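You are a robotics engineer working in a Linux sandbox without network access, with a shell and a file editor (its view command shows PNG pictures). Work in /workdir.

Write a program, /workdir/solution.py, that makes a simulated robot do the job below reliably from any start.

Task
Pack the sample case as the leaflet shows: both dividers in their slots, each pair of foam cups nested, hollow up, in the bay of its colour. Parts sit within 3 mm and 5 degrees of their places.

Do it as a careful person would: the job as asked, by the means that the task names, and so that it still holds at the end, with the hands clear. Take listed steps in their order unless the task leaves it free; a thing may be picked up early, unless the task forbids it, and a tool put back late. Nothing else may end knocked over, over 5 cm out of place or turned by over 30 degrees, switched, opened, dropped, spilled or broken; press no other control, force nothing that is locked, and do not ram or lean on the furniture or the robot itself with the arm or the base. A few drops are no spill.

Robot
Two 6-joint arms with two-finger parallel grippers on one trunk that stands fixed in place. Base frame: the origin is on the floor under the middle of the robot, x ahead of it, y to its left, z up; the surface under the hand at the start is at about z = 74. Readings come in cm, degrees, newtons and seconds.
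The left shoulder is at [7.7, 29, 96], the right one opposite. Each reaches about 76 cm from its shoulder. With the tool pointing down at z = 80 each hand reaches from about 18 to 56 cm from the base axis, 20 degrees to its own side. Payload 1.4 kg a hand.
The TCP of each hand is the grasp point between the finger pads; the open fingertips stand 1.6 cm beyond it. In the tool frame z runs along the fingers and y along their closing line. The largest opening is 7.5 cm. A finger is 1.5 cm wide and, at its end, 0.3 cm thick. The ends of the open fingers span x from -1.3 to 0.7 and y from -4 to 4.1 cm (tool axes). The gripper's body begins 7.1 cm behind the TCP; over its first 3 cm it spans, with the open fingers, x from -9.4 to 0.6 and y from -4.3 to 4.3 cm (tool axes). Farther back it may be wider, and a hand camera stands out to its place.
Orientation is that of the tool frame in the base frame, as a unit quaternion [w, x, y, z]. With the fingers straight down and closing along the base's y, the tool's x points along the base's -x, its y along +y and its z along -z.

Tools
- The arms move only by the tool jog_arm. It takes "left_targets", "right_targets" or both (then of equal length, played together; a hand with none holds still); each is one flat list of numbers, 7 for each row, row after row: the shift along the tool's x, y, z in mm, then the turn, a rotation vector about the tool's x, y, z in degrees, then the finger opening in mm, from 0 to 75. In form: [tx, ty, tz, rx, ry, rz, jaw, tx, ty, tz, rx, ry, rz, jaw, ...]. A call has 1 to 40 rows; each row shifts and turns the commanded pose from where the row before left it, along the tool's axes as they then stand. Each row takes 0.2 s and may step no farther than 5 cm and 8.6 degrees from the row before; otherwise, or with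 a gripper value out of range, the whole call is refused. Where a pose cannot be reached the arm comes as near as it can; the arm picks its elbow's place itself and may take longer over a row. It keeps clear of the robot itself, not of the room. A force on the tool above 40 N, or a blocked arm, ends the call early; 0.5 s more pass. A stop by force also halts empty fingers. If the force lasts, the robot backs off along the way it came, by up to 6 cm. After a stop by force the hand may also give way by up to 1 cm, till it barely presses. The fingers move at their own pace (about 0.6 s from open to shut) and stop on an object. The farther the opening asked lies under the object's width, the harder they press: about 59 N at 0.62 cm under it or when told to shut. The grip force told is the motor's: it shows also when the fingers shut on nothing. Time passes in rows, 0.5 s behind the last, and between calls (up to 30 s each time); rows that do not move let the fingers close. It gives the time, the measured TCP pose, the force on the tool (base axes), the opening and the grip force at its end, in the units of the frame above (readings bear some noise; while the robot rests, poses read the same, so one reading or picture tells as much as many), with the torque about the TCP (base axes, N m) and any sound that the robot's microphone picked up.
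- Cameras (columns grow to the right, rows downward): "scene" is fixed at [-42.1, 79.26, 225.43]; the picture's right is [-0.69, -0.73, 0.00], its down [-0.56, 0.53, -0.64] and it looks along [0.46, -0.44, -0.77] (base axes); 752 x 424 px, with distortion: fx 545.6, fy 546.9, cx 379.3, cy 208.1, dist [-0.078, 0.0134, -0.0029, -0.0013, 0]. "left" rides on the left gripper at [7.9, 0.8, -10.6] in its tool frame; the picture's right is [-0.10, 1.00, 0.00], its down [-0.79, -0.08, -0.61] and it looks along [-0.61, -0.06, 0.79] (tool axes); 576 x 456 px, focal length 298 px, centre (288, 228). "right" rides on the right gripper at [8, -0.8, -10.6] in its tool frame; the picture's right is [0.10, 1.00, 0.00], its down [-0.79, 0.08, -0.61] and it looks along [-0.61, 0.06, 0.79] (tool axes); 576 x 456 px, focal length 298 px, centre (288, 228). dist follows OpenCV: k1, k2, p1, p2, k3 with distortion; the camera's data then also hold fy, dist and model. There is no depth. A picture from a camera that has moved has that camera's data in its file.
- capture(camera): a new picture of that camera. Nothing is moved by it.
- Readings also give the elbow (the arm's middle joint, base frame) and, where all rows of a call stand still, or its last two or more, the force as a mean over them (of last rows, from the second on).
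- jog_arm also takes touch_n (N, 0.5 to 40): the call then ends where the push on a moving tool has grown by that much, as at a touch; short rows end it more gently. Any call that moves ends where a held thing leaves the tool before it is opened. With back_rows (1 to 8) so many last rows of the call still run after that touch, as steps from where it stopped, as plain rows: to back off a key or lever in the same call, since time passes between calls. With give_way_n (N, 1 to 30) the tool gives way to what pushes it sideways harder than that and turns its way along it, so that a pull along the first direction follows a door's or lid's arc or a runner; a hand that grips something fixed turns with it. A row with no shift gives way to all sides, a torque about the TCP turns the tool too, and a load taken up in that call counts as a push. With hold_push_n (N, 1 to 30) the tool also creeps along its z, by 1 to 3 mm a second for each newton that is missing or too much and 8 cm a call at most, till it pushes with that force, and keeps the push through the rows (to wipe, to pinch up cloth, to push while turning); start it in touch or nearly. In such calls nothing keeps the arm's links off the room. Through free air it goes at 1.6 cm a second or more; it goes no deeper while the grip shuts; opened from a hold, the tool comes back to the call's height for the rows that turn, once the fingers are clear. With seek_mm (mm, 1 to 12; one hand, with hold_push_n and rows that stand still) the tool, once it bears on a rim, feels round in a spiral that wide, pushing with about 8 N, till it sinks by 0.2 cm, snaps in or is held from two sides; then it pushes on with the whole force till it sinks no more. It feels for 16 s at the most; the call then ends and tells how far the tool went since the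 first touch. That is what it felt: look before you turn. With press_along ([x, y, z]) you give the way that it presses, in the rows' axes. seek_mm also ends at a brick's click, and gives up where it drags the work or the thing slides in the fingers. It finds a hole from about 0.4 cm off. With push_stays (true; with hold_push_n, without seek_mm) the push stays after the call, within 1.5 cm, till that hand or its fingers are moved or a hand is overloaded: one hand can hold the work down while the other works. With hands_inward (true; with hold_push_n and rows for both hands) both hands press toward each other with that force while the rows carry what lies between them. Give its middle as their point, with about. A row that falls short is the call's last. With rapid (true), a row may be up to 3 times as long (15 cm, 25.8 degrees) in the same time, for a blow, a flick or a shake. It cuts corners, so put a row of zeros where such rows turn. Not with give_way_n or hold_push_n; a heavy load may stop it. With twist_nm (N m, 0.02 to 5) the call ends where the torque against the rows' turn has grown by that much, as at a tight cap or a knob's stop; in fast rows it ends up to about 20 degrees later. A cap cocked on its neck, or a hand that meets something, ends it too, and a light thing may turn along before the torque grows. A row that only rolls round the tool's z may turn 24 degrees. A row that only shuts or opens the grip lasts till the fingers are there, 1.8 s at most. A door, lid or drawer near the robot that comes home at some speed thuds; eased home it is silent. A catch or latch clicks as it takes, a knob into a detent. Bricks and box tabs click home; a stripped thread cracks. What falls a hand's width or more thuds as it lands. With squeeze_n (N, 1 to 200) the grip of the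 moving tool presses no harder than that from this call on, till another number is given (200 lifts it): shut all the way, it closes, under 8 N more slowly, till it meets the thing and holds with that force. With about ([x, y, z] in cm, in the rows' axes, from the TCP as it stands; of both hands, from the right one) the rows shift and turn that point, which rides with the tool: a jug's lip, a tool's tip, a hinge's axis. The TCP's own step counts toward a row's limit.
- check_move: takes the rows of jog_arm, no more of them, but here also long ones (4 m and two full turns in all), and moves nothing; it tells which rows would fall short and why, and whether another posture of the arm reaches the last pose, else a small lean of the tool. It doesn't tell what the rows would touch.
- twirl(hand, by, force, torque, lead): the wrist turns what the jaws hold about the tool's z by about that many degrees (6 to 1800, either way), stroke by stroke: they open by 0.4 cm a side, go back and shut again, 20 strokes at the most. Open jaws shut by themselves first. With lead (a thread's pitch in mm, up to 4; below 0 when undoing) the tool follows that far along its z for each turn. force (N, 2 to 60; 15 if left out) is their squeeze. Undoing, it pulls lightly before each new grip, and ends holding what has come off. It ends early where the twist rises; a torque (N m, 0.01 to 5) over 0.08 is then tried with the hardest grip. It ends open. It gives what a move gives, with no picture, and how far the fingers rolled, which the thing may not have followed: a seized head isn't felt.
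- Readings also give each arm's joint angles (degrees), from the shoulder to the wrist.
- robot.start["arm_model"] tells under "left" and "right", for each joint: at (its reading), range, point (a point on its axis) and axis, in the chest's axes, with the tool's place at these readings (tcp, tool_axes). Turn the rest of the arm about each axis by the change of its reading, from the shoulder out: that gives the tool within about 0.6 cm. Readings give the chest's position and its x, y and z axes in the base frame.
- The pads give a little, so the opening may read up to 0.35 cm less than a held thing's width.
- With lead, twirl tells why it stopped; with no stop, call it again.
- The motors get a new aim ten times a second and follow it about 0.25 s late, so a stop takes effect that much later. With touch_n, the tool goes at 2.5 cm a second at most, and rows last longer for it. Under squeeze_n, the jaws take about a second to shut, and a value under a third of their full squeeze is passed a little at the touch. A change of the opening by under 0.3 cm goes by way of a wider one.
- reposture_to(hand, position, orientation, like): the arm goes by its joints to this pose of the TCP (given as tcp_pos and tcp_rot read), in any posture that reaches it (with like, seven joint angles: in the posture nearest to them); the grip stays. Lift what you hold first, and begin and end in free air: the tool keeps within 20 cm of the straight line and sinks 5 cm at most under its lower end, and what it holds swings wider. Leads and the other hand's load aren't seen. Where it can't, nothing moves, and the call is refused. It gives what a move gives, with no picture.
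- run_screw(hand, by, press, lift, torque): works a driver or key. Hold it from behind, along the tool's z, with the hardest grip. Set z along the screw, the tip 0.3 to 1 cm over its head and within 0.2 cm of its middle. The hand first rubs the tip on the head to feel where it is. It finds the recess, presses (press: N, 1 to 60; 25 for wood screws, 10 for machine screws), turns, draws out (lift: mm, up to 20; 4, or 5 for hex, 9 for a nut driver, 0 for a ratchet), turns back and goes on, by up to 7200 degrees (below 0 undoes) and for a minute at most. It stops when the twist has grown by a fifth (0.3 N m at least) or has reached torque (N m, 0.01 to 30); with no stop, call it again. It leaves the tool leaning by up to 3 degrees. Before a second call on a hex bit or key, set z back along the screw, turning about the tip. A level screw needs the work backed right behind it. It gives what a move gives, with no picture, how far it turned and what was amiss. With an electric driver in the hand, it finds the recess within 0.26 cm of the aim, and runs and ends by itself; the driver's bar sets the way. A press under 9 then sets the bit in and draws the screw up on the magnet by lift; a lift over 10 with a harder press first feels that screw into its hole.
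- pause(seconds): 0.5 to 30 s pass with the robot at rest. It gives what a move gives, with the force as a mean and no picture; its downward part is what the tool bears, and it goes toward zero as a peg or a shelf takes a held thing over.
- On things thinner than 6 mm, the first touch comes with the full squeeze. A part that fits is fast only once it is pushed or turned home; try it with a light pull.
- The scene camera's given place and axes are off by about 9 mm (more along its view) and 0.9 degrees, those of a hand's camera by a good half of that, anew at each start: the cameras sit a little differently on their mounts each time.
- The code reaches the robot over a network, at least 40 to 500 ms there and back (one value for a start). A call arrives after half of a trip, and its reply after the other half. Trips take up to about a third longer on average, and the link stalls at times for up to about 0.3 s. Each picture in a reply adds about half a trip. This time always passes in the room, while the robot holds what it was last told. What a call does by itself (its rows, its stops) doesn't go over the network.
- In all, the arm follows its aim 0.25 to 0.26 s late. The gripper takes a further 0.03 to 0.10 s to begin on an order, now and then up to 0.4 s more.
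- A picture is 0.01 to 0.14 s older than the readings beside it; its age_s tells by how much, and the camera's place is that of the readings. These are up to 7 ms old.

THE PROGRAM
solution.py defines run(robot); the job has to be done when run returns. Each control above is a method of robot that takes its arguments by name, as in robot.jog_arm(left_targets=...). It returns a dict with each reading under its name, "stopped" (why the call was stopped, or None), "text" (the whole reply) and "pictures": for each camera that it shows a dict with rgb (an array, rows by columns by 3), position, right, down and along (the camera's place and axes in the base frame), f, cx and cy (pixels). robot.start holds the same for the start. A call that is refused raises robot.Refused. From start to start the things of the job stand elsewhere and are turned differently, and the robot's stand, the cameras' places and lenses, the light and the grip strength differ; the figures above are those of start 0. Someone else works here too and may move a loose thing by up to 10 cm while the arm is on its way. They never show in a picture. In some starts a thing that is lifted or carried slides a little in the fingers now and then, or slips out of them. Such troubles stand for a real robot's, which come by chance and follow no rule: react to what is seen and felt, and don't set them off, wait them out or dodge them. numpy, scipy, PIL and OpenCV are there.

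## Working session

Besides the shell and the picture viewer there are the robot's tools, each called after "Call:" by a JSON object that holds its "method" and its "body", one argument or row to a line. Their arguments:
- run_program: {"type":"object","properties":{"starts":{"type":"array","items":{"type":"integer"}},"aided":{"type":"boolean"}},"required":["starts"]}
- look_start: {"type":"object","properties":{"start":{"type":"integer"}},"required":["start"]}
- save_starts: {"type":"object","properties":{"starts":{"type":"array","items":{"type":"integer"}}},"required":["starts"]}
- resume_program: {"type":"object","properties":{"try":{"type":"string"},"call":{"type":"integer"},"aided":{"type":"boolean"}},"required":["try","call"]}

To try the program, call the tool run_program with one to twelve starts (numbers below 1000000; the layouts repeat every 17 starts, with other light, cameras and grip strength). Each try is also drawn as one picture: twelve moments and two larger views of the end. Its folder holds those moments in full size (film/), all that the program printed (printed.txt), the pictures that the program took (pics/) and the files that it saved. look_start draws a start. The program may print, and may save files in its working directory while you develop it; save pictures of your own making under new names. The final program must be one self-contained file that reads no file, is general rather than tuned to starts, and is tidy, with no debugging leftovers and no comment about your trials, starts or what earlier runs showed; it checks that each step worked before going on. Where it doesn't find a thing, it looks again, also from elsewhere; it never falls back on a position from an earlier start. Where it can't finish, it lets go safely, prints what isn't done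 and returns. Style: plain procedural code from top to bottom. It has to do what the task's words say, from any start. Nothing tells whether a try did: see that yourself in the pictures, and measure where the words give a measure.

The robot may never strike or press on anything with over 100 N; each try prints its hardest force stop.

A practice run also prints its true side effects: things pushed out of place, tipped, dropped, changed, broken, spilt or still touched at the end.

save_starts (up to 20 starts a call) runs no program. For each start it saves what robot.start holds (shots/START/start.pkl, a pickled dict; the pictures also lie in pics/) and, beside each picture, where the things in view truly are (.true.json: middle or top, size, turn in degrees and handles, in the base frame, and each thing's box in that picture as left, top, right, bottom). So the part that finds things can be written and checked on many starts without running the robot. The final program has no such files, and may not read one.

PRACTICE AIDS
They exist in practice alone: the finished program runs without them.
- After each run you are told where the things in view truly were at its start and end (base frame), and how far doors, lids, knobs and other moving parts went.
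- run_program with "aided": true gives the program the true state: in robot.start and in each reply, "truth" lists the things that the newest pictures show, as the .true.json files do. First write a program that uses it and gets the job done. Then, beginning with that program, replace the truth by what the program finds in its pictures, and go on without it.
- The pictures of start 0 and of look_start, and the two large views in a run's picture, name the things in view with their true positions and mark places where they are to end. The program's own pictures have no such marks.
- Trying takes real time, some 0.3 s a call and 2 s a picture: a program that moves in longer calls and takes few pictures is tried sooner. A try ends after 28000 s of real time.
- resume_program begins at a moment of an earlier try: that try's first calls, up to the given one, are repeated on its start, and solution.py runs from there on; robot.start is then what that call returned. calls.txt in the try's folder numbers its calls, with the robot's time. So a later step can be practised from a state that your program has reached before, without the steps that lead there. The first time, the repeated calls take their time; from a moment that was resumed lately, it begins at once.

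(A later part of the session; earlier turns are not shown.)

```bash
cd /workdir/dev; ls; wc -l p*_*.py; cat p1_math.py p2_move.py
```

```text
base.py
build.sh
data.py
dbg.py
e1.py
e2.py
edge.py
lib.py
mkres.py
mont.py
move.py
old
p1_math.py
p2_move.py
p3_shapes.py
p4_see.py
p5_plan.py
p6_calib.py
p7_find.py
p8_grip.py
p9_track.py
pa_handle.py
pb_main.py
res.py
sub.py
t1.py
t10.py
t11.py
t12.py
t13.py
t14.py
t15.py
t16.py
t17.py
t18.py
t19.py
t2.py
t20.py
t21.py
t22.py
t23.py
t24.py
t25.py
t26.py
t27.py
t28.py
t3.py
t30.py
t31.py
t32.py
t33.py
t34.py
t35.py
t36.py
t37.py
t38.py
t39.py
t4.py
t40.py
t41.py
t42.py
t43.py
t44.py
t45.py
t46.py
t47.py
t48.py
t49.py
t5.py
t50.py
t51.py
t52.py
t53.py
t54.py
t55.py
t56.py
t6.py
t60.py
t61.py
t62.py
t63.py
t64.py
t65.py
t66.py
t67.py
t68.py
t69.py
t7.py
t70.py
t71.py
t72.py
t8.py
t9.py
tr.py
v.py
x3.py
x4.py
x5.py
x6.py
x7.py
x8.py
  219 p1_math.py
   88 p2_move.py
   86 p3_shapes.py
  234 p4_see.py
  165 p5_plan.py
  106 p6_calib.py
  179 p7_find.py
  179 p8_grip.py
  211 p9_track.py
  240 pa_handle.py
  155 pb_main.py
 1862 total
"""Pack the sample case: two crossed dividers, then a nested pair of foam cups in each bay.

Lengths are in cm and angles in degrees. Poses are 4 x 4 matrices in the robot's base frame, with z counted from the
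board. Most pose functions take whole arrays of poses.
"""
import itertools

import cv2
import numpy as np
from scipy.optimize import least_squares
from scipy.spatial.transform import Rotation

HANDS = ('left', 'right')
UP = np.array([0.0, 0.0, 1.0])
BOARD_HEIGHT = 74.8


class Trouble(Exception):
    """A step could not be done as planned."""


# ---------------------------------------------------------------- poses

def length(v):
    return np.linalg.norm(v, axis=-1)


def unit(v):
    return np.asarray(v, float) / (length(v)[..., None] + 1e-12)


def wrap(angle, half=180.0):
    return (angle + half) % (2 * half) - half


def stack(*columns):
    return np.stack(np.broadcast_arrays(*columns), axis=-1).astype(float)


def grid(*values):
    """Every combination of the values, as one array for each."""
    return [a.ravel() for a in np.meshgrid(*values, indexing='ij')]


def turn(x=0.0, y=0.0, z=0.0):
    """Pose that turns by the rotation vector (x, y, z)."""
    v = np.radians(stack(x, y, z))
    return pose(Rotation.from_rotvec(v.reshape(-1, 3)).as_matrix().reshape(v.shape + (3,)))


def shift(x=0.0, y=0.0, z=0.0):
    return pose(np.eye(3), stack(x, y, z))


def pose(R, p=(0, 0, 0)):
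    R, p = np.asarray(R, float), np.asarray(p, float)
    T = np.zeros(np.broadcast_shapes(R.shape[:-2], p.shape[:-1]) + (4, 4))
    T[..., :3, :3], T[..., :3, 3], T[..., 3, 3] = R, p, 1
    return T


def inverse(T):
    return np.linalg.inv(T)


def apply(T, points):
    origin = T[:3, 3] if T.ndim == 2 else T[..., None, :3, 3]
    return np.asarray(points, float) @ T[..., :3, :3].swapaxes(-1, -2) + origin


def nudged(T, step):
    """T shifted by step[:3] and turned about its own origin by step[3:], in the outer frame's axes."""
    step = np.asarray(step, float)
    R = turn(*np.moveaxis(step[..., 3:], -1, 0))[..., :3, :3]
    return pose(R @ T[..., :3, :3], T[..., :3, 3] + step[..., :3])


def offset(T, origin):
    """The step for which nudged(origin, step) is T."""
    R = T[..., :3, :3] @ origin[..., :3, :3].swapaxes(-1, -2)
    angles = np.degrees(Rotation.from_matrix(R.reshape(-1, 3, 3)).as_rotvec()).reshape(R.shape[:-1])
    return np.concatenate([T[..., :3, 3] - origin[..., :3, 3], angles], axis=-1)


def apart(A, B):
    """Distance and angle between two poses."""
    step = offset(A, B)
    return length(step[..., :3]), length(step[..., 3:])


def square(R):
    u, _, vt = np.linalg.svd(np.asarray(R, float))
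    return u @ vt


def heading(T):
    return np.degrees(np.arctan2(T[..., 1, 0] - T[..., 0, 1], T[..., 0, 0] + T[..., 1, 1]))


def tilt_of(T):
    return np.degrees(np.arccos(np.clip(T[..., 2, 2], -1, 1)))


def levelled(T, z=0.0):
    return shift(T[0, 3], T[1, 3], z) @ turn(z=heading(T))


def tool_at(x, y, z, yaw=0.0, pitch=0.0):
    """Fingers down, with the camera looking toward the heading yaw; pitch swings the fingers that way."""
    return shift(x, y, z) @ turn(z=yaw) @ turn(y=180 - np.asarray(pitch))


# ---------------------------------------------------------------- the arms

# What an arm's readings miss: joint zeros (6), place and tilt of its base (5), sag of the wrist (2) and the camera's
# seat (6), with the spreads to expect before anything is seen.
FLAW_USUAL = np.array([0, 0.6, 0, 0, 0, 0, 0, 0, 0.1, 0, -0.7, 0.4, 0.75, 0, 0, 0, 0, 0, 0])
FLAW_SPREAD = np.array([1.5, 1, 1, 3.5, 2.5, 2.5, 1.5, 1.5, 1.5, 0.7, 0.7, 0.2, 0.2, 0.5, 0.5, 0.5, 0.6, 0.6, 0.6])


def read_pose(reply, hand):
    w, x, y, z = reply[hand + '_tcp_rot']
    return pose(Rotation.from_quat([x, y, z, w]).as_matrix(), reply[hand + '_tcp_pos'] - BOARD_HEIGHT * UP)


def camera_pose(picture):
    axes = square(np.array([picture['right'], picture['down'], picture['along']]).T)
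    return pose(axes, picture['position'] - BOARD_HEIGHT * UP)


def make_arm(robot, hand):
    """Link lengths and joint limits from the arm model, and the arm's state."""
    start = robot.start
    model = start['arm_model'][hand]
    joints = [0, 1, 3, 4, 5, 6]
    chest = start['chest position'] - BOARD_HEIGHT * UP
    point = np.array(model['point'], float)[joints] + chest
    axis = np.array(model['axis'], float)[joints]
    tool = pose(square(np.array(model['tool_axes']).T), model['tcp'] + chest)
    wrist = point[4] + axis[4] * ((point[5] - point[4]) @ axis[4])
    side = unit(axis[1])
    arm = dict(robot=robot, hand=hand, side=1 if hand == 'left' else -1,
               base=np.r_[point[0, :2], point[1, 2]], reach=(point[1] - point[0]) @ np.cross(side, UP),
               links=length([point[2] - point[1], point[3] - point[2], wrist - point[3]]),
               wrist=apply(inverse(tool), wrist), flaws=FLAW_USUAL.copy(), read=read_pose(start, hand),
               jaw=75.0, width=start[hand + '_gripper_width'], thing=None, tips=None)
    sign = np.sign([axis[0, 2], 1, 1, 1, axis[4] @ np.cross(wrist - point[3], side), -axis[5] @ tool[:3, 2]])
    zero = np.array(model['at'])[joints] - sign * posture(arm, tool)
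    arm['limits'] = np.sort((np.array(model['range'])[joints] - zero[:, None]) * sign[:, None], axis=1)
    arm['limits'][1:3, 0] = np.maximum(arm['limits'][1:3, 0], [-42, 15])
    arm['seat'] = inverse(arm['read']) @ camera_pose(start['pictures'][hand])
    return arm


def posture(arm, T):
    """Joint angles (base, shoulder, elbow, wrist pitch, wrist yaw, roll) for a tool pose as it is read."""
    R = T[..., :3, :3]
    wrist = T[..., :3, 3] + R @ arm['wrist'] - arm['base']
    upper, fore, last = arm['links']
    swing = np.arctan2(wrist[..., 1], wrist[..., 0])
    local = np.cos(swing)[..., None] * R[..., 0, :] + np.sin(swing)[..., None] * R[..., 1, :]
    across = np.cos(swing)[..., None] * R[..., 1, :] - np.sin(swing)[..., None] * R[..., 0, :]
    pitch = np.arctan2(local[..., 2], R[..., 2, 2]) % (2 * np.pi)
    back = np.cos(pitch)[..., None] * local - np.sin(pitch)[..., None] * R[..., 2, :]
    r = length(wrist[..., :2]) - arm['reach'] - last * np.sin(pitch)
    h = wrist[..., 2] - last * np.cos(pitch)
    elbow = np.arccos(np.clip((r * r + h * h - upper ** 2 - fore ** 2) / (2 * upper * fore), -1, 1))
    shoulder = np.arctan2(r, h) - np.arctan2(fore * np.sin(elbow), upper + fore * np.cos(elbow))
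    return wrap(np.degrees(stack(swing, shoulder, elbow, pitch - shoulder - elbow,
                                 np.arcsin(np.clip(across[..., 2], -1, 1)), np.arctan2(back[..., 1], back[..., 0]))))


def skeleton(arm, q):
    """At joint angles q: the tool pose, the places of elbow, forearm's end and wrist, and the two wrist axes."""
    q = np.radians(q)
    out = stack(np.cos(q[..., 0]), np.sin(q[..., 0]), 0)
    side = stack(-out[..., 1], out[..., 0], 0)
    angles = np.cumsum(q[..., 1:4], axis=-1)[..., None]
    links = np.sin(angles) * out[..., None, :] + np.cos(angles) * UP
    places = (arm['base'] + arm['reach'] * out)[..., None, :] + np.cumsum(links * arm['links'][:, None], axis=-2)
    last, yaw, roll = links[..., 2, :], q[..., 4:5], q[..., 5:6]
    back = np.cross(side, last)
    y = np.cos(yaw) * side - np.sin(yaw) * last
    R = np.stack([np.cos(roll) * back - np.sin(roll) * y, np.sin(roll) * back + np.cos(roll) * y,
                  np.cos(yaw) * last + np.sin(yaw) * side], axis=-1)
    return pose(R, places[..., 2, :] - R @ arm['wrist']), places, np.stack([side, -back], axis=-2)


def joint_room(arm, read):
    """Degrees left to the nearest joint limit; below zero where the pose cannot be reached."""
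    q = posture(arm, read)
    return np.minimum(q - arm['limits'][:, 0], arm['limits'][:, 1] - q).min(-1)


def mounting(arm):
    return nudged(pose(np.eye(3), arm['base']), np.r_[arm['flaws'][6:11], 0]) @ pose(np.eye(3), -arm['base'])


def true_tool(arm, read=None):
    """Where the tool really is when it is read at the given pose (by default: now)."""
    read = arm['read'] if read is None else read
    q = posture(arm, read)
    _, places, axes = skeleton(arm, q)
    lever = apply(read, [[-3.5, 0, -11]]) - places[..., 1:, :]
    q[..., 3:5] += 0.1 * arm['flaws'][11:13] * np.cross(lever, axes)[..., 2]
    return mounting(arm) @ skeleton(arm, q + arm['flaws'][:6])[0]


def camera_seat(arm):
    """The camera's true pose in the tool frame."""
    return nudged(np.eye(4), arm['flaws'][13:]) @ arm['seat']


def reading_for(arm, T):
    """The pose that is read when the tool really is at T."""
    wanted = posture(arm, inverse(mounting(arm)) @ T)
    q = wanted - arm['flaws'][:6]
    q = q + wanted - posture(arm, inverse(mounting(arm)) @ true_tool(arm, skeleton(arm, q)[0]))
    return np.where((wanted[..., 2] > 10)[..., None, None], skeleton(arm, q)[0], shift(z=500))


# ---------------------------------------------------------------- moving

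def rows_for(arm, poses):
    """The rows that lead from each pose to the next."""
    rows = offset(inverse(poses[:-1]) @ poses[1:], np.eye(4)) * [10, 10, 10, 1, 1, 1]
    return np.c_[rows, np.full(len(rows), arm['jaw'])]


def play(arm, poses, **options):
    """Play the steps from each pose to the next as rows. Tells why the robot stopped them, if it did."""
    hand, rows = arm['hand'], rows_for(arm, poses)
    for k in range(0, len(rows), 40):
        reply = arm['robot'].jog_arm(**{hand + '_targets': rows[k:k + 40].ravel().tolist()}, **options)
        arm.update(read=read_pose(reply, hand), width=reply[hand + '_gripper_width'])
        if reply['stopped']:
            return reply['stopped']
    return None


def jog(arm, path=(), jaw=None, rest=0, **options):
    """Go through poses (as they are to be read), counted from the present reading. Tells why it stopped, if so.
    An arm that is held back on its way ceases to push."""
    if jaw is not None:
        arm['jaw'] = float(jaw)
    poses = np.array([arm['read'], *path])
    if len(path) and joint_room(arm, poses[1:]).min() < min(0.0, joint_room(arm, poses[0]) - 0.5):
        raise Trouble('a pose is out of reach')
    stopped = play(arm, np.concatenate([poses, poses[[-1] * rest]]), **options)
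    distance, angle = apart(poses[-1], arm['read'])
    if not stopped and (distance > 1.4 or angle > 3):
        play(arm, np.array([poses[-1], *straight(poses[-1], arm['read'])]))
        return 'it is held back'
    return stopped


def firmly(stopped):
    if stopped:
        raise Trouble(f'an arm did not get where it was sent ({stopped})')


def robot_agrees(arm, path):
    """Whether the robot would follow the poses all the way; it shuns its own body."""
    poses = np.array([arm['read'], *path[::-(1 + len(path) // 41)][::-1]])
    try:
        reply = arm['robot'].check_move(**{arm['hand'] + '_targets': rows_for(arm, poses).ravel().tolist()})
    except arm['robot'].Refused:
        return False
    if 'fall short' in reply['text']: log('   CHECK', reply['text'][:150], posture(arm, poses[-1]))
    return 'fall short' not in reply['text']


def straight(A, B, step=1.5):
    """Poses along the straight way from A to B, B included."""
    distance, angle = apart(A, B)
    count = int(np.ceil(max(distance / step, angle / min(3 * step, 6), 1)))
    return nudged(A, np.arange(1, count + 1)[:, None] / count * offset(B, A))


def sweep(arm, postures, step=3.0):
    """Poses that lead evenly through the given joint angles, gently at both ends."""
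    fine = np.vstack([np.linspace(a, b, 20) for a, b in zip(postures, postures[1:])])
    poses = skeleton(arm, fine)[0]
    distance, angle = apart(poses[1:], poses[:-1])
    gone = np.r_[0, np.cumsum(np.maximum(distance / step, angle / (2.2 * step)) + 1e-6)]
    speed = np.ones(int(np.ceil(gone[-1])) + 1)
    speed[[0, -1]] = 0.5
    marks = np.cumsum(speed) / speed.sum() * gone[-1]
    return skeleton(arm, stack(*[np.interp(marks, gone, joint) for joint in fine.T]))[0]


def slide(arm, T, step=1.5, **options):
    """Move the true tool straight to T."""
    return jog(arm, reading_for(arm, straight(true_tool(arm), T, step)), **options)


def settle(arm, T, within=0.06, lever=8.0, tries=5):
    """Work against the joints' friction until the true tool rests at T; errors of angle count at the given lever."""
    for gain in np.linspace(0.9, 0.6, tries):
        miss = offset(reading_for(arm, T), arm['read'])
        if max(length(miss[:3]), np.radians(length(miss[3:])) * lever) < within:
            return
        jog(arm, straight(arm['read'], nudged(arm['read'], gain * miss), 1.0), rest=1)


def set_jaw(arm, opening, **options):
    jog(arm, jaw=opening, rest=3, **options)
```

```bash
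cd /workdir/dev; cat p3_shapes.py p4_see.py; cat t68.py
```

```text
# ---------------------------------------------------------------- shapes
# The case's frame lies under its middle, x pointing away from the robot. A cup's lies under its foot, x along the
# stripe. A divider's lies at its middle, x along it and z upward as it is packed.

CASE_OUT, CASE_IN, CASE_TOP, FLOOR = 11.78, 11.42, 5.0, 0.42
BAY, CARD, DISC, DISC_SHIFT = 5.79, 4.51, 3.07, 1.09
BAYS = BAY * stack(*grid([1, -1], [1, -1]), 0)
BAY_NAMES = ('black', 'pink', 'beige', 'white')
WALLS = [(turn(z=90 * k) @ shift(11.6, 0, 2.5), np.array([0.2, CASE_OUT, 2.5])) for k in range(4)]
RIBS = [(turn(z=90 * k) @ shift(11, 0, 2.4), np.array([0.4, 0.6, 2.4])) for k in range(4)]
PLATE = np.array([11.25, 0.15, 2.2])
CUP_OUTSIDE = np.array([[1.06, -0.05], [2.78, 0.66], [3.98, 1.68], [4.82, 2.91], [5.01, 3.69]])
CUP_INSIDE = np.array([[0.0, 0.6], [1.43, 0.65], [2.7, 1.17], [3.9, 2.12], [4.87, 3.47]])
CUP_RADIUS, CUP_TOP = CUP_OUTSIDE[-1]
CUP_BALL, STRIPE, NESTED = 5.42, 0.5, 0.64
# Sections of a finger: z, its two edges in x, and its inner and outer face beyond the jaws' opening.
FINGER = np.array([[1.58, -0.47, 0.62, 0.0, 0.27], [-1.09, -2.95, 0.62, 0.09, 0.75], [-3.5, -5.8, 0.62, 0.2, 1.77],
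                   [-4.7, -9.7, 0.62, 0.25, 2.25], [-6.0, -9.9, 0.62, 0.3, 2.4]])
TIP, WIDE = FINGER[0, 0], 7.5


def ring(radius, z, count):
    a = np.arange(count) * 2 * np.pi / count
    return stack(radius * np.cos(a), radius * np.sin(a), z)


def corners(half):
    return stack(*grid([-1, 1], [-1, 1], [-1, 1])) * half


def edge(a, b, side, step=0.5):
    """Samples of a straight edge as rows of point, direction, and the way to its marked (bright or inner) side."""
    a, b = np.asarray(a, float), np.asarray(b, float)
    n = max(1, int(length(b - a) / step))
    t = (np.arange(n)[:, None] + 0.5) / n
    return np.c_[a + t * (b - a), np.tile(unit(b - a), (n, 1)), np.tile(side, (n, 1))]


def moved_edges(T, edges):
    R = T[:3, :3]
    return np.c_[apply(T, edges[:, :3]), edges[:, 3:6] @ R.T, edges[:, 6:9] @ R.T]


def fourfold(edges):
    return np.vstack([moved_edges(turn(z=90 * k), edges) for k in range(4)])


def circle(radius, z, count, side):
    """Samples of a level circle like those of edge(), marked outward (1) or inward (-1)."""
    out = ring(1, 0, count)
    return np.c_[radius * out + z * UP, np.cross(UP, out), side * out]


def floor_edges():
    """The borders of the four cards in the case and of the colour discs on them."""
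    card = fourfold(edge([CARD, -4.2, 0], [CARD, 4.2, 0], [-1, 0, 0]))
    disc = moved_edges(shift(DISC_SHIFT), circle(DISC, 0, 32, 1))
    return np.vstack([moved_edges(shift(x, y, FLOOR + 0.04), np.vstack([card, disc])) for x, y, _ in BAYS])


def finger_section(z, width, side):
    """The four corners of a finger's cross-section at tool height z."""
    x0, x1, inner, outer = [np.interp(-z, -FINGER[:, 0], FINGER[:, k]) for k in range(1, 5)]
    return np.array([[x, side * (width / 2 + y), z] for x in (x0, x1) for y in (inner, outer)])


def finger_edges():
    """The outline of the wide open fingers as their own camera sees it."""
    edges = []
    for side in (-1, 1):
        tip, kink, root = [finger_section(z, WIDE, side) for z in FINGER[:3, 0]]
        edges += [edge(root[3], kink[3], [0, -side, 0], 0.35), edge(kink[3], tip[3], [0, -side, 0], 0.2),
                  edge(tip[3], (tip[2] + tip[3]) / 2, -UP, 0.02), edge(tip[2], tip[0], [0, side, 0], 0.25),
                  edge(tip[0], kink[0], [0, side, 0], 0.3)]
    return np.vstack(edges)


FLOOR_EDGES, FINGER_EDGES = floor_edges(), finger_edges()
OUTER_RIM = fourfold(edge([CASE_OUT, -11.3, CASE_TOP], [CASE_OUT, 11.3, CASE_TOP], [-1, 0, 0]))
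INNER_RIM = fourfold(edge([CASE_IN, -11, CASE_TOP], [CASE_IN, 11, CASE_TOP], [1, 0, 0]))
CUP_RIM = circle(CUP_RADIUS, CUP_TOP, 80, -1)
CUP_HULL = np.vstack([ring(r, z, int(7 * r) * 2) for r, z in CUP_OUTSIDE])
SKIN = {'cup': np.vstack([ring(r, z, int(5 * r)) for r, z in CUP_OUTSIDE[[0, 2, 4]]]),
        'divider': stack(*grid(np.linspace(-1, 1, 24), [0], [-1, 0, 1])) * PLATE}


# ---------------------------------------------------------------- pictures

GREY = np.ones(3) / 3
# How many pixels away edges are sought in the successive rounds of a fit.
NARROW, BROAD = (8, 6, 4, 3, 2, 2), (22, 14, 9, 6, 4, 3, 2, 2)
COLOUR_AXES = np.array([GREY, [1.0, -1.0, 0.0], [0.4, 0.4, -0.8]])


def project(view, points):
    c = apply(inverse(view['pose']), points)
    return c[..., :2] / np.maximum(c[..., 2:], 0.5) * view['f'] + view['centre']


def sample(image, uv):
    flat = np.asarray(uv, np.float32).reshape(-1, uv.shape[-2], 2)
    values = cv2.remap(image, flat[..., 0], flat[..., 1], cv2.INTER_LINEAR, borderMode=cv2.BORDER_REPLICATE)
    return values.reshape(uv.shape[:-1] + image.shape[2:])


def make_view(world, arm, picture):
    """A hand camera's picture with its true pose and the mask of the pixels that the hands leave free."""
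    read = camera_pose(picture) @ inverse(arm['seat'])
    view = dict(image=cv2.GaussianBlur(picture['rgb'].astype(np.float32), (0, 0), 0.7), f=picture['f'], read=read,
                centre=np.array([picture['cx'], picture['cy']]) - 0.5, pose=true_tool(arm, read) @ camera_seat(arm),
                discs=arm.get('discs'))
    mask = np.zeros(picture['rgb'].shape[:2], np.uint8)
    mask[[0, -1]] = mask[:, [0, -1]] = 1
    for each in world['arms']:
        T = true_tool(each, read if each is arm else None)
        pieces = [np.vstack([finger_section(z, each['width'], side) for z in pair])
                  for side in (-1, 1) for pair in zip(FINGER[:-1, 0], FINGER[1:, 0])]
        pieces.append(corners([5.3, 4.6, 2.3]) + [-4.6, 0, -8])
        for piece in pieces:
            points = apply(T, piece)
            if each is arm or apply(inverse(view['pose']), points)[:, 2].min() > 2:
                cv2.fillConvexPoly(mask, cv2.convexHull(np.round(project(view, points)).astype(np.int32)), 1)
    view['free'] = (1 - cv2.dilate(mask, np.ones((7, 7), np.uint8))).astype(np.float32)
    return view


def look(world, arm):
    return make_view(world, arm, arm['robot'].capture(camera=arm['hand'])['pictures'][arm['hand']])


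def is_held(thing):
    return 'hand' in (thing['carrier'] or ())


def place_of(thing, case=None):
    """Where a thing is taken to be now; it may ride with a hand or with the case, for which a pose can be given."""
    carrier = thing['carrier']
    if carrier is None:
        return thing['pose']
    return (true_tool(carrier) if is_held(thing) else carrier['pose'] if case is None else case) @ thing['pose']


def put(thing, T, carrier=None):
    thing.update(carrier=carrier, pose=np.eye(4))
    thing['pose'] = inverse(place_of(thing)) @ T


def solids(world, without=(), case=None):
    """The known things as boxes (pose, half size) and cups (pose)."""
    case = world['case']['pose'] if case is None else case
    boxes = [] if case is None else [(case @ T, half) for T, half in WALLS + RIBS]
    things = [t for t in world['things'] if t['pose'] is not None and not any(t is other for other in without)]
    boxes += [(place_of(t, case), PLATE) for t in things if t['kind'] == 'divider']
    return boxes, [place_of(t, case) for t in things if t['kind'] == 'cup']


def in_sight(view, points, boxes=(), cups=()):
    """Which points are in the picture, and not behind a hand, a box or a cup."""
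    eye = view['pose'][:3, 3]
    seen = ((points - eye) @ view['pose'][:3, 2] > 2) & (sample(view['free'], project(view, points)) > 0.9)
    for T, half in boxes:
        a = apply(inverse(T), points)
        t = (np.array([-1, 1])[:, None, None] * (half - 0.03) - a) / (apply(inverse(T), eye) - a + 1e-9)
        near, far = t.min(0).max(1), t.max(0).min(1)
        seen &= (near > far) | (far < 0) | (near > 1)
    for T in cups:
        a = apply(inverse(T), points)
        d = apply(inverse(T), eye) - a + 1e-9
        for radius, z in CUP_OUTSIDE[1:]:
            t = (z - a[:, 2]) / d[:, 2]
            seen &= (t < 0) | (t > 1) | (length(a[:, :2] + t[:, None] * d[:, :2]) > radius + 0.15)
    return seen


def visible(view, edges, boxes=(), cups=()):
    return edges[in_sight(view, edges[:, :3], boxes, cups)] if len(edges) else edges


def tone(rgb):
    """Brightness (logarithmic) and two tints, scaled so that shading counts little."""
    c = rgb @ COLOUR_AXES.T
    return np.concatenate([0.5 * np.log(c[..., :1] + 20), 1.5 * c[..., 1:] / (c[..., :1] + 30)], axis=-1)


def match_edges(view, edges, reach, key=None, inside=None):
    """The picture's edge next to each sample: a rise of the colour mix `key` toward the marked side, or else any
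    change of colour, the more readily where the marked side has the tone `inside`."""
    uv = project(view, edges[:, :3])
    along = unit(project(view, edges[:, :3] + 0.01 * edges[:, 3:6]) - uv)
    normal = np.c_[-along[:, 1], along[:, 0]]
    normal[((project(view, edges[:, :3] + 0.01 * edges[:, 6:9]) - uv) * normal).sum(1) < 0] *= -1
    s = np.arange(-reach - 2, reach + 2.01, 0.5)
    line = uv[:, None] + s[:, None] * normal[:, None]
    profile = sum(sample(view['image'], line + k * along[:, None]) for k in (-1.2, 0, 1.2)) / 3
    slope = (profile[:, 2:] - profile[:, :-2]) / (profile.mean((1, 2))[:, None, None] + 20)
    slope = length(slope @ COLOUR_AXES.T) if key is None else slope @ key
    before, here, after = slope[:, 2:-4], slope[:, 3:-3], slope[:, 4:-2]
    s = s[4:-4]
    score = np.sqrt(np.clip(here, 0, 0.1)) * ((here >= after) & (here > before) & (here > 0.015))
    score = score * np.exp(-(s / reach) ** 2)
    if inside is not None:
        score = score / (1 + (length(tone(profile[:, 8:]) - inside) / 0.2) ** 2)
    i, k = np.arange(len(uv)), score.argmax(1)
    a, b, c = before[i, k], here[i, k], after[i, k]
    return s[k] + 0.25 * (a - c) / np.minimum(a - 2 * b + c, -1e-6), normal, score[i, k] > 0


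def loose(distance, angle):
    """Weight that lets a pose stray by about these cm and degrees (numbers or triples)."""
    return np.diag(1 / np.r_[np.broadcast_to(distance, 3), np.broadcast_to(angle, 3)])


def hinged(T, frame, distance, angle):
    """Like loose, for a thing at T, but counted at the origin of `frame` and along its axes."""
    lever = np.radians(np.cross(np.eye(3), frame[:3, 3] - T[:3, 3])).T
    axes = frame[:3, :3].T
    return loose(distance, angle) @ np.block([[axes, axes @ lever], [np.zeros((3, 3)), axes]])


def fit_edges(T, views, outline, reaches, weight):
    """Refine the pose T so that outline(T, view, reach), a list of (edges, key, inside), lies on the pictures' edges.
    `weight` ties it to where it began. Gives the pose, the information in it, the count and the share of the samples
    that were met, and that share for the direction in which it is least."""
    expected, tie = T, weight.T @ weight
    for reach in reaches:
        rows = [np.zeros((0, 9))]
        for view in views:
            for edges, key, inside in outline(T, view, reach):
                if len(edges):
                    miss, normal, found = match_edges(view, edges, reach, key, inside)
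                    c = apply(inverse(view['pose']), edges[:, :3])
                    pull = np.c_[normal, -(normal * c[:, :2]).sum(1) / c[:, 2]] * view['f'] / c[:, 2:]
                    pull = pull @ view['pose'][:3, :3].T
                    rows.append(np.c_[pull, np.radians(np.cross(edges[:, :3] - T[:3, 3], pull)),
                                      np.where(found, miss, 1e3), edges[:, 3:5]])
        slopes, misses, directions = np.split(np.vstack(rows), [6, 7], axis=1)
        misses, step = misses[:, 0], np.zeros(6)
        for scale in np.array([0.5, 0.35, 0.25, 0.2, 0.2]) * max(reach, 2.5):
            trust = (misses < 1e3) / (1 + ((misses - slopes @ step) / scale) ** 2) / max(1, reach / 3) ** 2
            information = slopes.T @ (slopes * trust[:, None])
            step = np.linalg.solve(information + tie, slopes.T @ (trust * misses) + tie @ offset(expected, T))
        T = nudged(T, step)
    met = np.abs(misses - slopes @ step) < np.maximum(0.6, 0.03 * length(slopes[:, :3]))
    ratio = np.linalg.solve(directions.T @ directions + 8 * np.eye(2), directions[met].T @ directions[met] + 5 * np.eye(2))
    return dict(pose=T, information=information, count=met.sum(), share=met.sum() / max(len(met), 1),
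                least=np.linalg.eigvals(ratio).real.min())


def search(view, layers, yaws, count, span=48, cell=0.4):
    """The likeliest level poses (z = 0) of a shape, given as layers of edges that each lie at one height."""
    slopes = [cv2.Sobel(tone(view['image']).astype(np.float32), -1, *order) / 8 for order in ((1, 0), (0, 1))]
    ahead = view['pose'][:3, 3] + 25 * view['pose'][:3, :3] @ [0, -0.4, 1]
    steps = np.arange(-span, span, cell)
    x, y = np.meshgrid(ahead[0] + steps, ahead[1] + steps)
    scores = np.zeros((len(yaws),) + x.shape, np.float32)
    for edges in layers:
        points = stack(x, y, edges[0, 2])
        uv = project(view, points)
        du, dv = [sample(slope, uv) for slope in slopes]
        gx, gy = [du * d[..., :1] + dv * d[..., 1:] for d in np.gradient(uv, axis=(1, 0))]
        power = (du ** 2 + dv ** 2).sum(-1)
        field = ((gx + 1j * gy) ** 2).sum(-1) / ((gx ** 2 + gy ** 2).sum(-1) + 1e-12) * power / (power + 0.012 ** 2)
        field *= sample(view['free'], uv) * ((points - view['pose'][:3, 3]) @ view['pose'][:3, 2] > 5)
        for score, yaw in zip(scores, yaws):
            turned = moved_edges(turn(z=yaw), edges)
            middle = int(np.abs(turned[:, :2]).max() / cell) + 3
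            kernel = np.zeros((2 * middle + 1,) * 2, complex)
            column, row = np.round(turned[:, :2].T / cell).astype(int) + middle
            np.add.at(kernel, (row, column), -(turned[:, 3] + 1j * turned[:, 4]) ** 2)
            for part in (np.real, np.imag):
                score += cv2.filter2D(part(field).astype(np.float32), -1, cv2.GaussianBlur(part(kernel), (0, 0), 0.8))
    best, which, found = scores.max(0), scores.argmax(0), []
    for _ in range(count):
        k = np.unravel_index(best.argmax(), best.shape)
        found.append((float(best[k]), shift(x[k], y[k]) @ turn(z=yaws[which[k]])))
        best[np.hypot(x - x[k], y - y[k]) < 2] = -np.inf
    return found


# ---------------------------------------------------------------- the case

def fit_case(world, view, T, reaches, weight):
    """Fit the case by its cards, its rim and the tops of the dividers that are packed."""
    def outline(T, view, reach):
        hiding = solids(world, case=T)
        parts = [(visible(view, moved_edges(T, edges), *hiding), key, None) for edges, key in
                 ((FLOOR_EDGES, GREY), (INNER_RIM, GREY), (OUTER_RIM, GREY if reach > 2 else None))]
        for thing in world['things'][:2]:
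            if thing['packed']:
                edges = divider_edges(place_of(thing, T), view)
                edges = edges[edges[:, 2] > T[2, 3] + FLOOR + 2 * PLATE[2] - 0.15]
                parts.append((visible(view, edges, *hiding), DIVIDERS[thing['name']]['key'] if reach > 2 else None, None))
        return parts
    return fit_edges(T, [view], outline, reaches, weight)


def disc_tones(view, T):
    """The tone of the colour disc in each bay of the empty case, or NaN where it does not show."""
    tones = np.full((len(BAYS), 3), np.nan)
    for k, bay in enumerate(BAYS):
        points = apply(T, ring(2, FLOOR, 16) + bay + [DISC_SHIFT, 0, 0])
        points = points[in_sight(view, points, [(T @ wall, half) for wall, half in WALLS])]
        if len(points) > 8:
            tones[k] = np.median(tone(sample(view['image'], project(view, points))), axis=0)
    return tones


def search_case(world, view, aim_error):
    """The best fit of the case anywhere in the picture; the camera's aim may be off by aim_error degrees."""
    guesses = []
    for x, y in set(itertools.product((-aim_error, 0, aim_error), repeat=2)):
        aimed = nudged(view['pose'], [0, 0, 0, x, y, 0])
        for score, T in search(dict(view, pose=aimed), [FLOOR_EDGES, np.vstack([OUTER_RIM, INNER_RIM])], np.arange(-36, 37, 4), 3):
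            guesses.append((score, view['pose'] @ inverse(aimed) @ T))
    guesses.sort(key=lambda guess: -guess[0])
    weight = loose([2, 2, 0.3 + aim_error], [0.5 + aim_error, 0.5 + aim_error, 4])
    fits = [fit_case(world, view, T, (10, 7, 5, 3, 2, 2), weight) for _, T in guesses[:5]]
    return max(fits, key=lambda fit: fit['count'] * fit['share'])
from t67 import *
import t67
exec(src[src.index('def match_edges'):src.index('def loose')].replace('def match_edges','def match0'),G); match0=G['match0']
def match3(view, edges, reach, key=None, inside=None):
    uv = project(view, edges[:, :3])
    along = unit(project(view, edges[:, :3] + 0.01 * edges[:, 3:6]) - uv)
    normal = np.c_[-along[:, 1], along[:, 0]]
    normal[((project(view, edges[:, :3] + 0.01 * edges[:, 6:9]) - uv) * normal).sum(1) < 0] *= -1
    s = np.arange(-reach - 2, reach + 2.01, 0.5)
    line = uv[:, None] + s[:, None] * normal[:, None]
    profile = sum(sample(view['image'], line + k * along[:, None]) for k in (-1.2, 0, 1.2)) / 3
    level = profile.mean((1, 2))[:, None, None]
    steps = np.array([profile / (level + 20), (profile / level) ** 2.2])
    steps = steps[:, :, 2:] - steps[:, :, :-2]
    slope, true = length(steps @ COLOUR_AXES.T) if key is None else steps @ key
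    before, here, after = slope[:, 2:-4], slope[:, 3:-3], slope[:, 4:-2]
    score = np.sqrt(np.clip(here, 0, 0.1)) * ((here >= after) & (here > before) & (here > 0.015))
    score = score * np.exp(-(s[4:-4] / reach) ** 2)
    if inside is not None:
        score = score / (1 + (length(tone(profile[:, 8:]) - inside) / 0.2) ** 2)
    i, k = np.arange(len(uv)), score.argmax(1) + 3
    for _ in range(2):
        k = k + true[i[:, None], k[:, None] + [-1, 0, 1]].argmax(1) - 1
    a, b, c = true[i, k - 1], true[i, k], true[i, k + 1]
    return s[k + 1] + np.clip(0.25 * (a - c) / np.minimum(a - 2 * b + c, -1e-6), -0.25, 0.25), normal, score.max(1) > 0
def mode(v,d,m):
    rgb=d['picture']['rgb'].astype(np.float32)
    v['image']=cv2.GaussianBlur(rgb,(0,0),.7)
    if m==0: G['match_edges']=match0
    if m==1: relight(v,d,2.2); G['match_edges']=match2
    if m==2: v['image']=cv2.GaussianBlur(rgb**2.2,(0,0),.7)**(1/2.2); G['match_edges']=match3
if __name__=='__main__':
  R=collections.defaultdict(list)
  for run in sys.argv[1:]:
    L=open(f'/workdir/runs/{run}/log.txt').read().split('\n')[:1000]
    for i,l in enumerate(L):
        if not l.startswith('[view'): continue
        n=int(l.split()[1][:-1]); kind='work' if 'sight_work<steer<lower' in l else 'insp' if ('release<' in l or 'inspect_closely' in l or 'find_case' in l) else None
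        if kind is None or (kind=='work' and n%3): continue
        W,a,v,d=saved(run,n); tr=d['truth']; C0=W['case']['pose']
        tc=[t for t in tr if t['name']=='sample case']
        if not tc: continue
        tc=np.array(tc[0]['centre']); cups=[t for t in tr if t['name']=='foam cup']
        out=collections.defaultdict(list)
        for m in range(3):
            mode(v,d,m); W['case']['pose']=C0
            f=fit_case(W,v,levelled(C0),(7,5,3,2,2),loose([.3,.3,.2],[.4,.4,.7])); C=W['case']['pose']=f['pose']
            out['case '+kind].append((f['share'],f['least'],f['count'],tilt_of(C)))
            for j,th in enumerate(W['things'][2:]):
                if th['pose'] is None: continue
                T=place_of(th)
                if th['carrier'] is a and kind=='work':
                    pads=true_tool(a)@shift(0,0,1.1); f=fit_thing(W,[v],T,hinged(T,pads,[.5,.2,.3],[4,5,4]),th,BROAD); key='held'
                elif th['carrier'] is W['case'] and kind=='insp' and not covered(W,th):
                    f=fit_thing(W,[v],T,loose(.4,3),th); key='insp'
                else: continue
                P=inverse(C)@f['pose']; p=apply(P,1.8*UP)
                t=min(cups,key=lambda t:length(np.array(t['centre'])-tc+[0,0,2.5]-p),default=None)
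                if t is None: out[key,th['name']=='black',j].append([np.nan]*6); continue
                e=p-(np.array(t['centre'])-tc+[0,0,2.5])
                out[key,th['name']=='black',j].append((f['share'],f['good'],length(e[:2]),e[2],abs(tilt_of(P)-t['tilt']),f['count']))
        for k,x in out.items():
            if isinstance(k,str) or max(y[5] for y in x)>45: R[k if isinstance(k,str) else k[:2]].append(x)
  pickle.dump(dict(R),open('../tmp/t68_%s.pkl'%sys.argv[1],'wb'))
```

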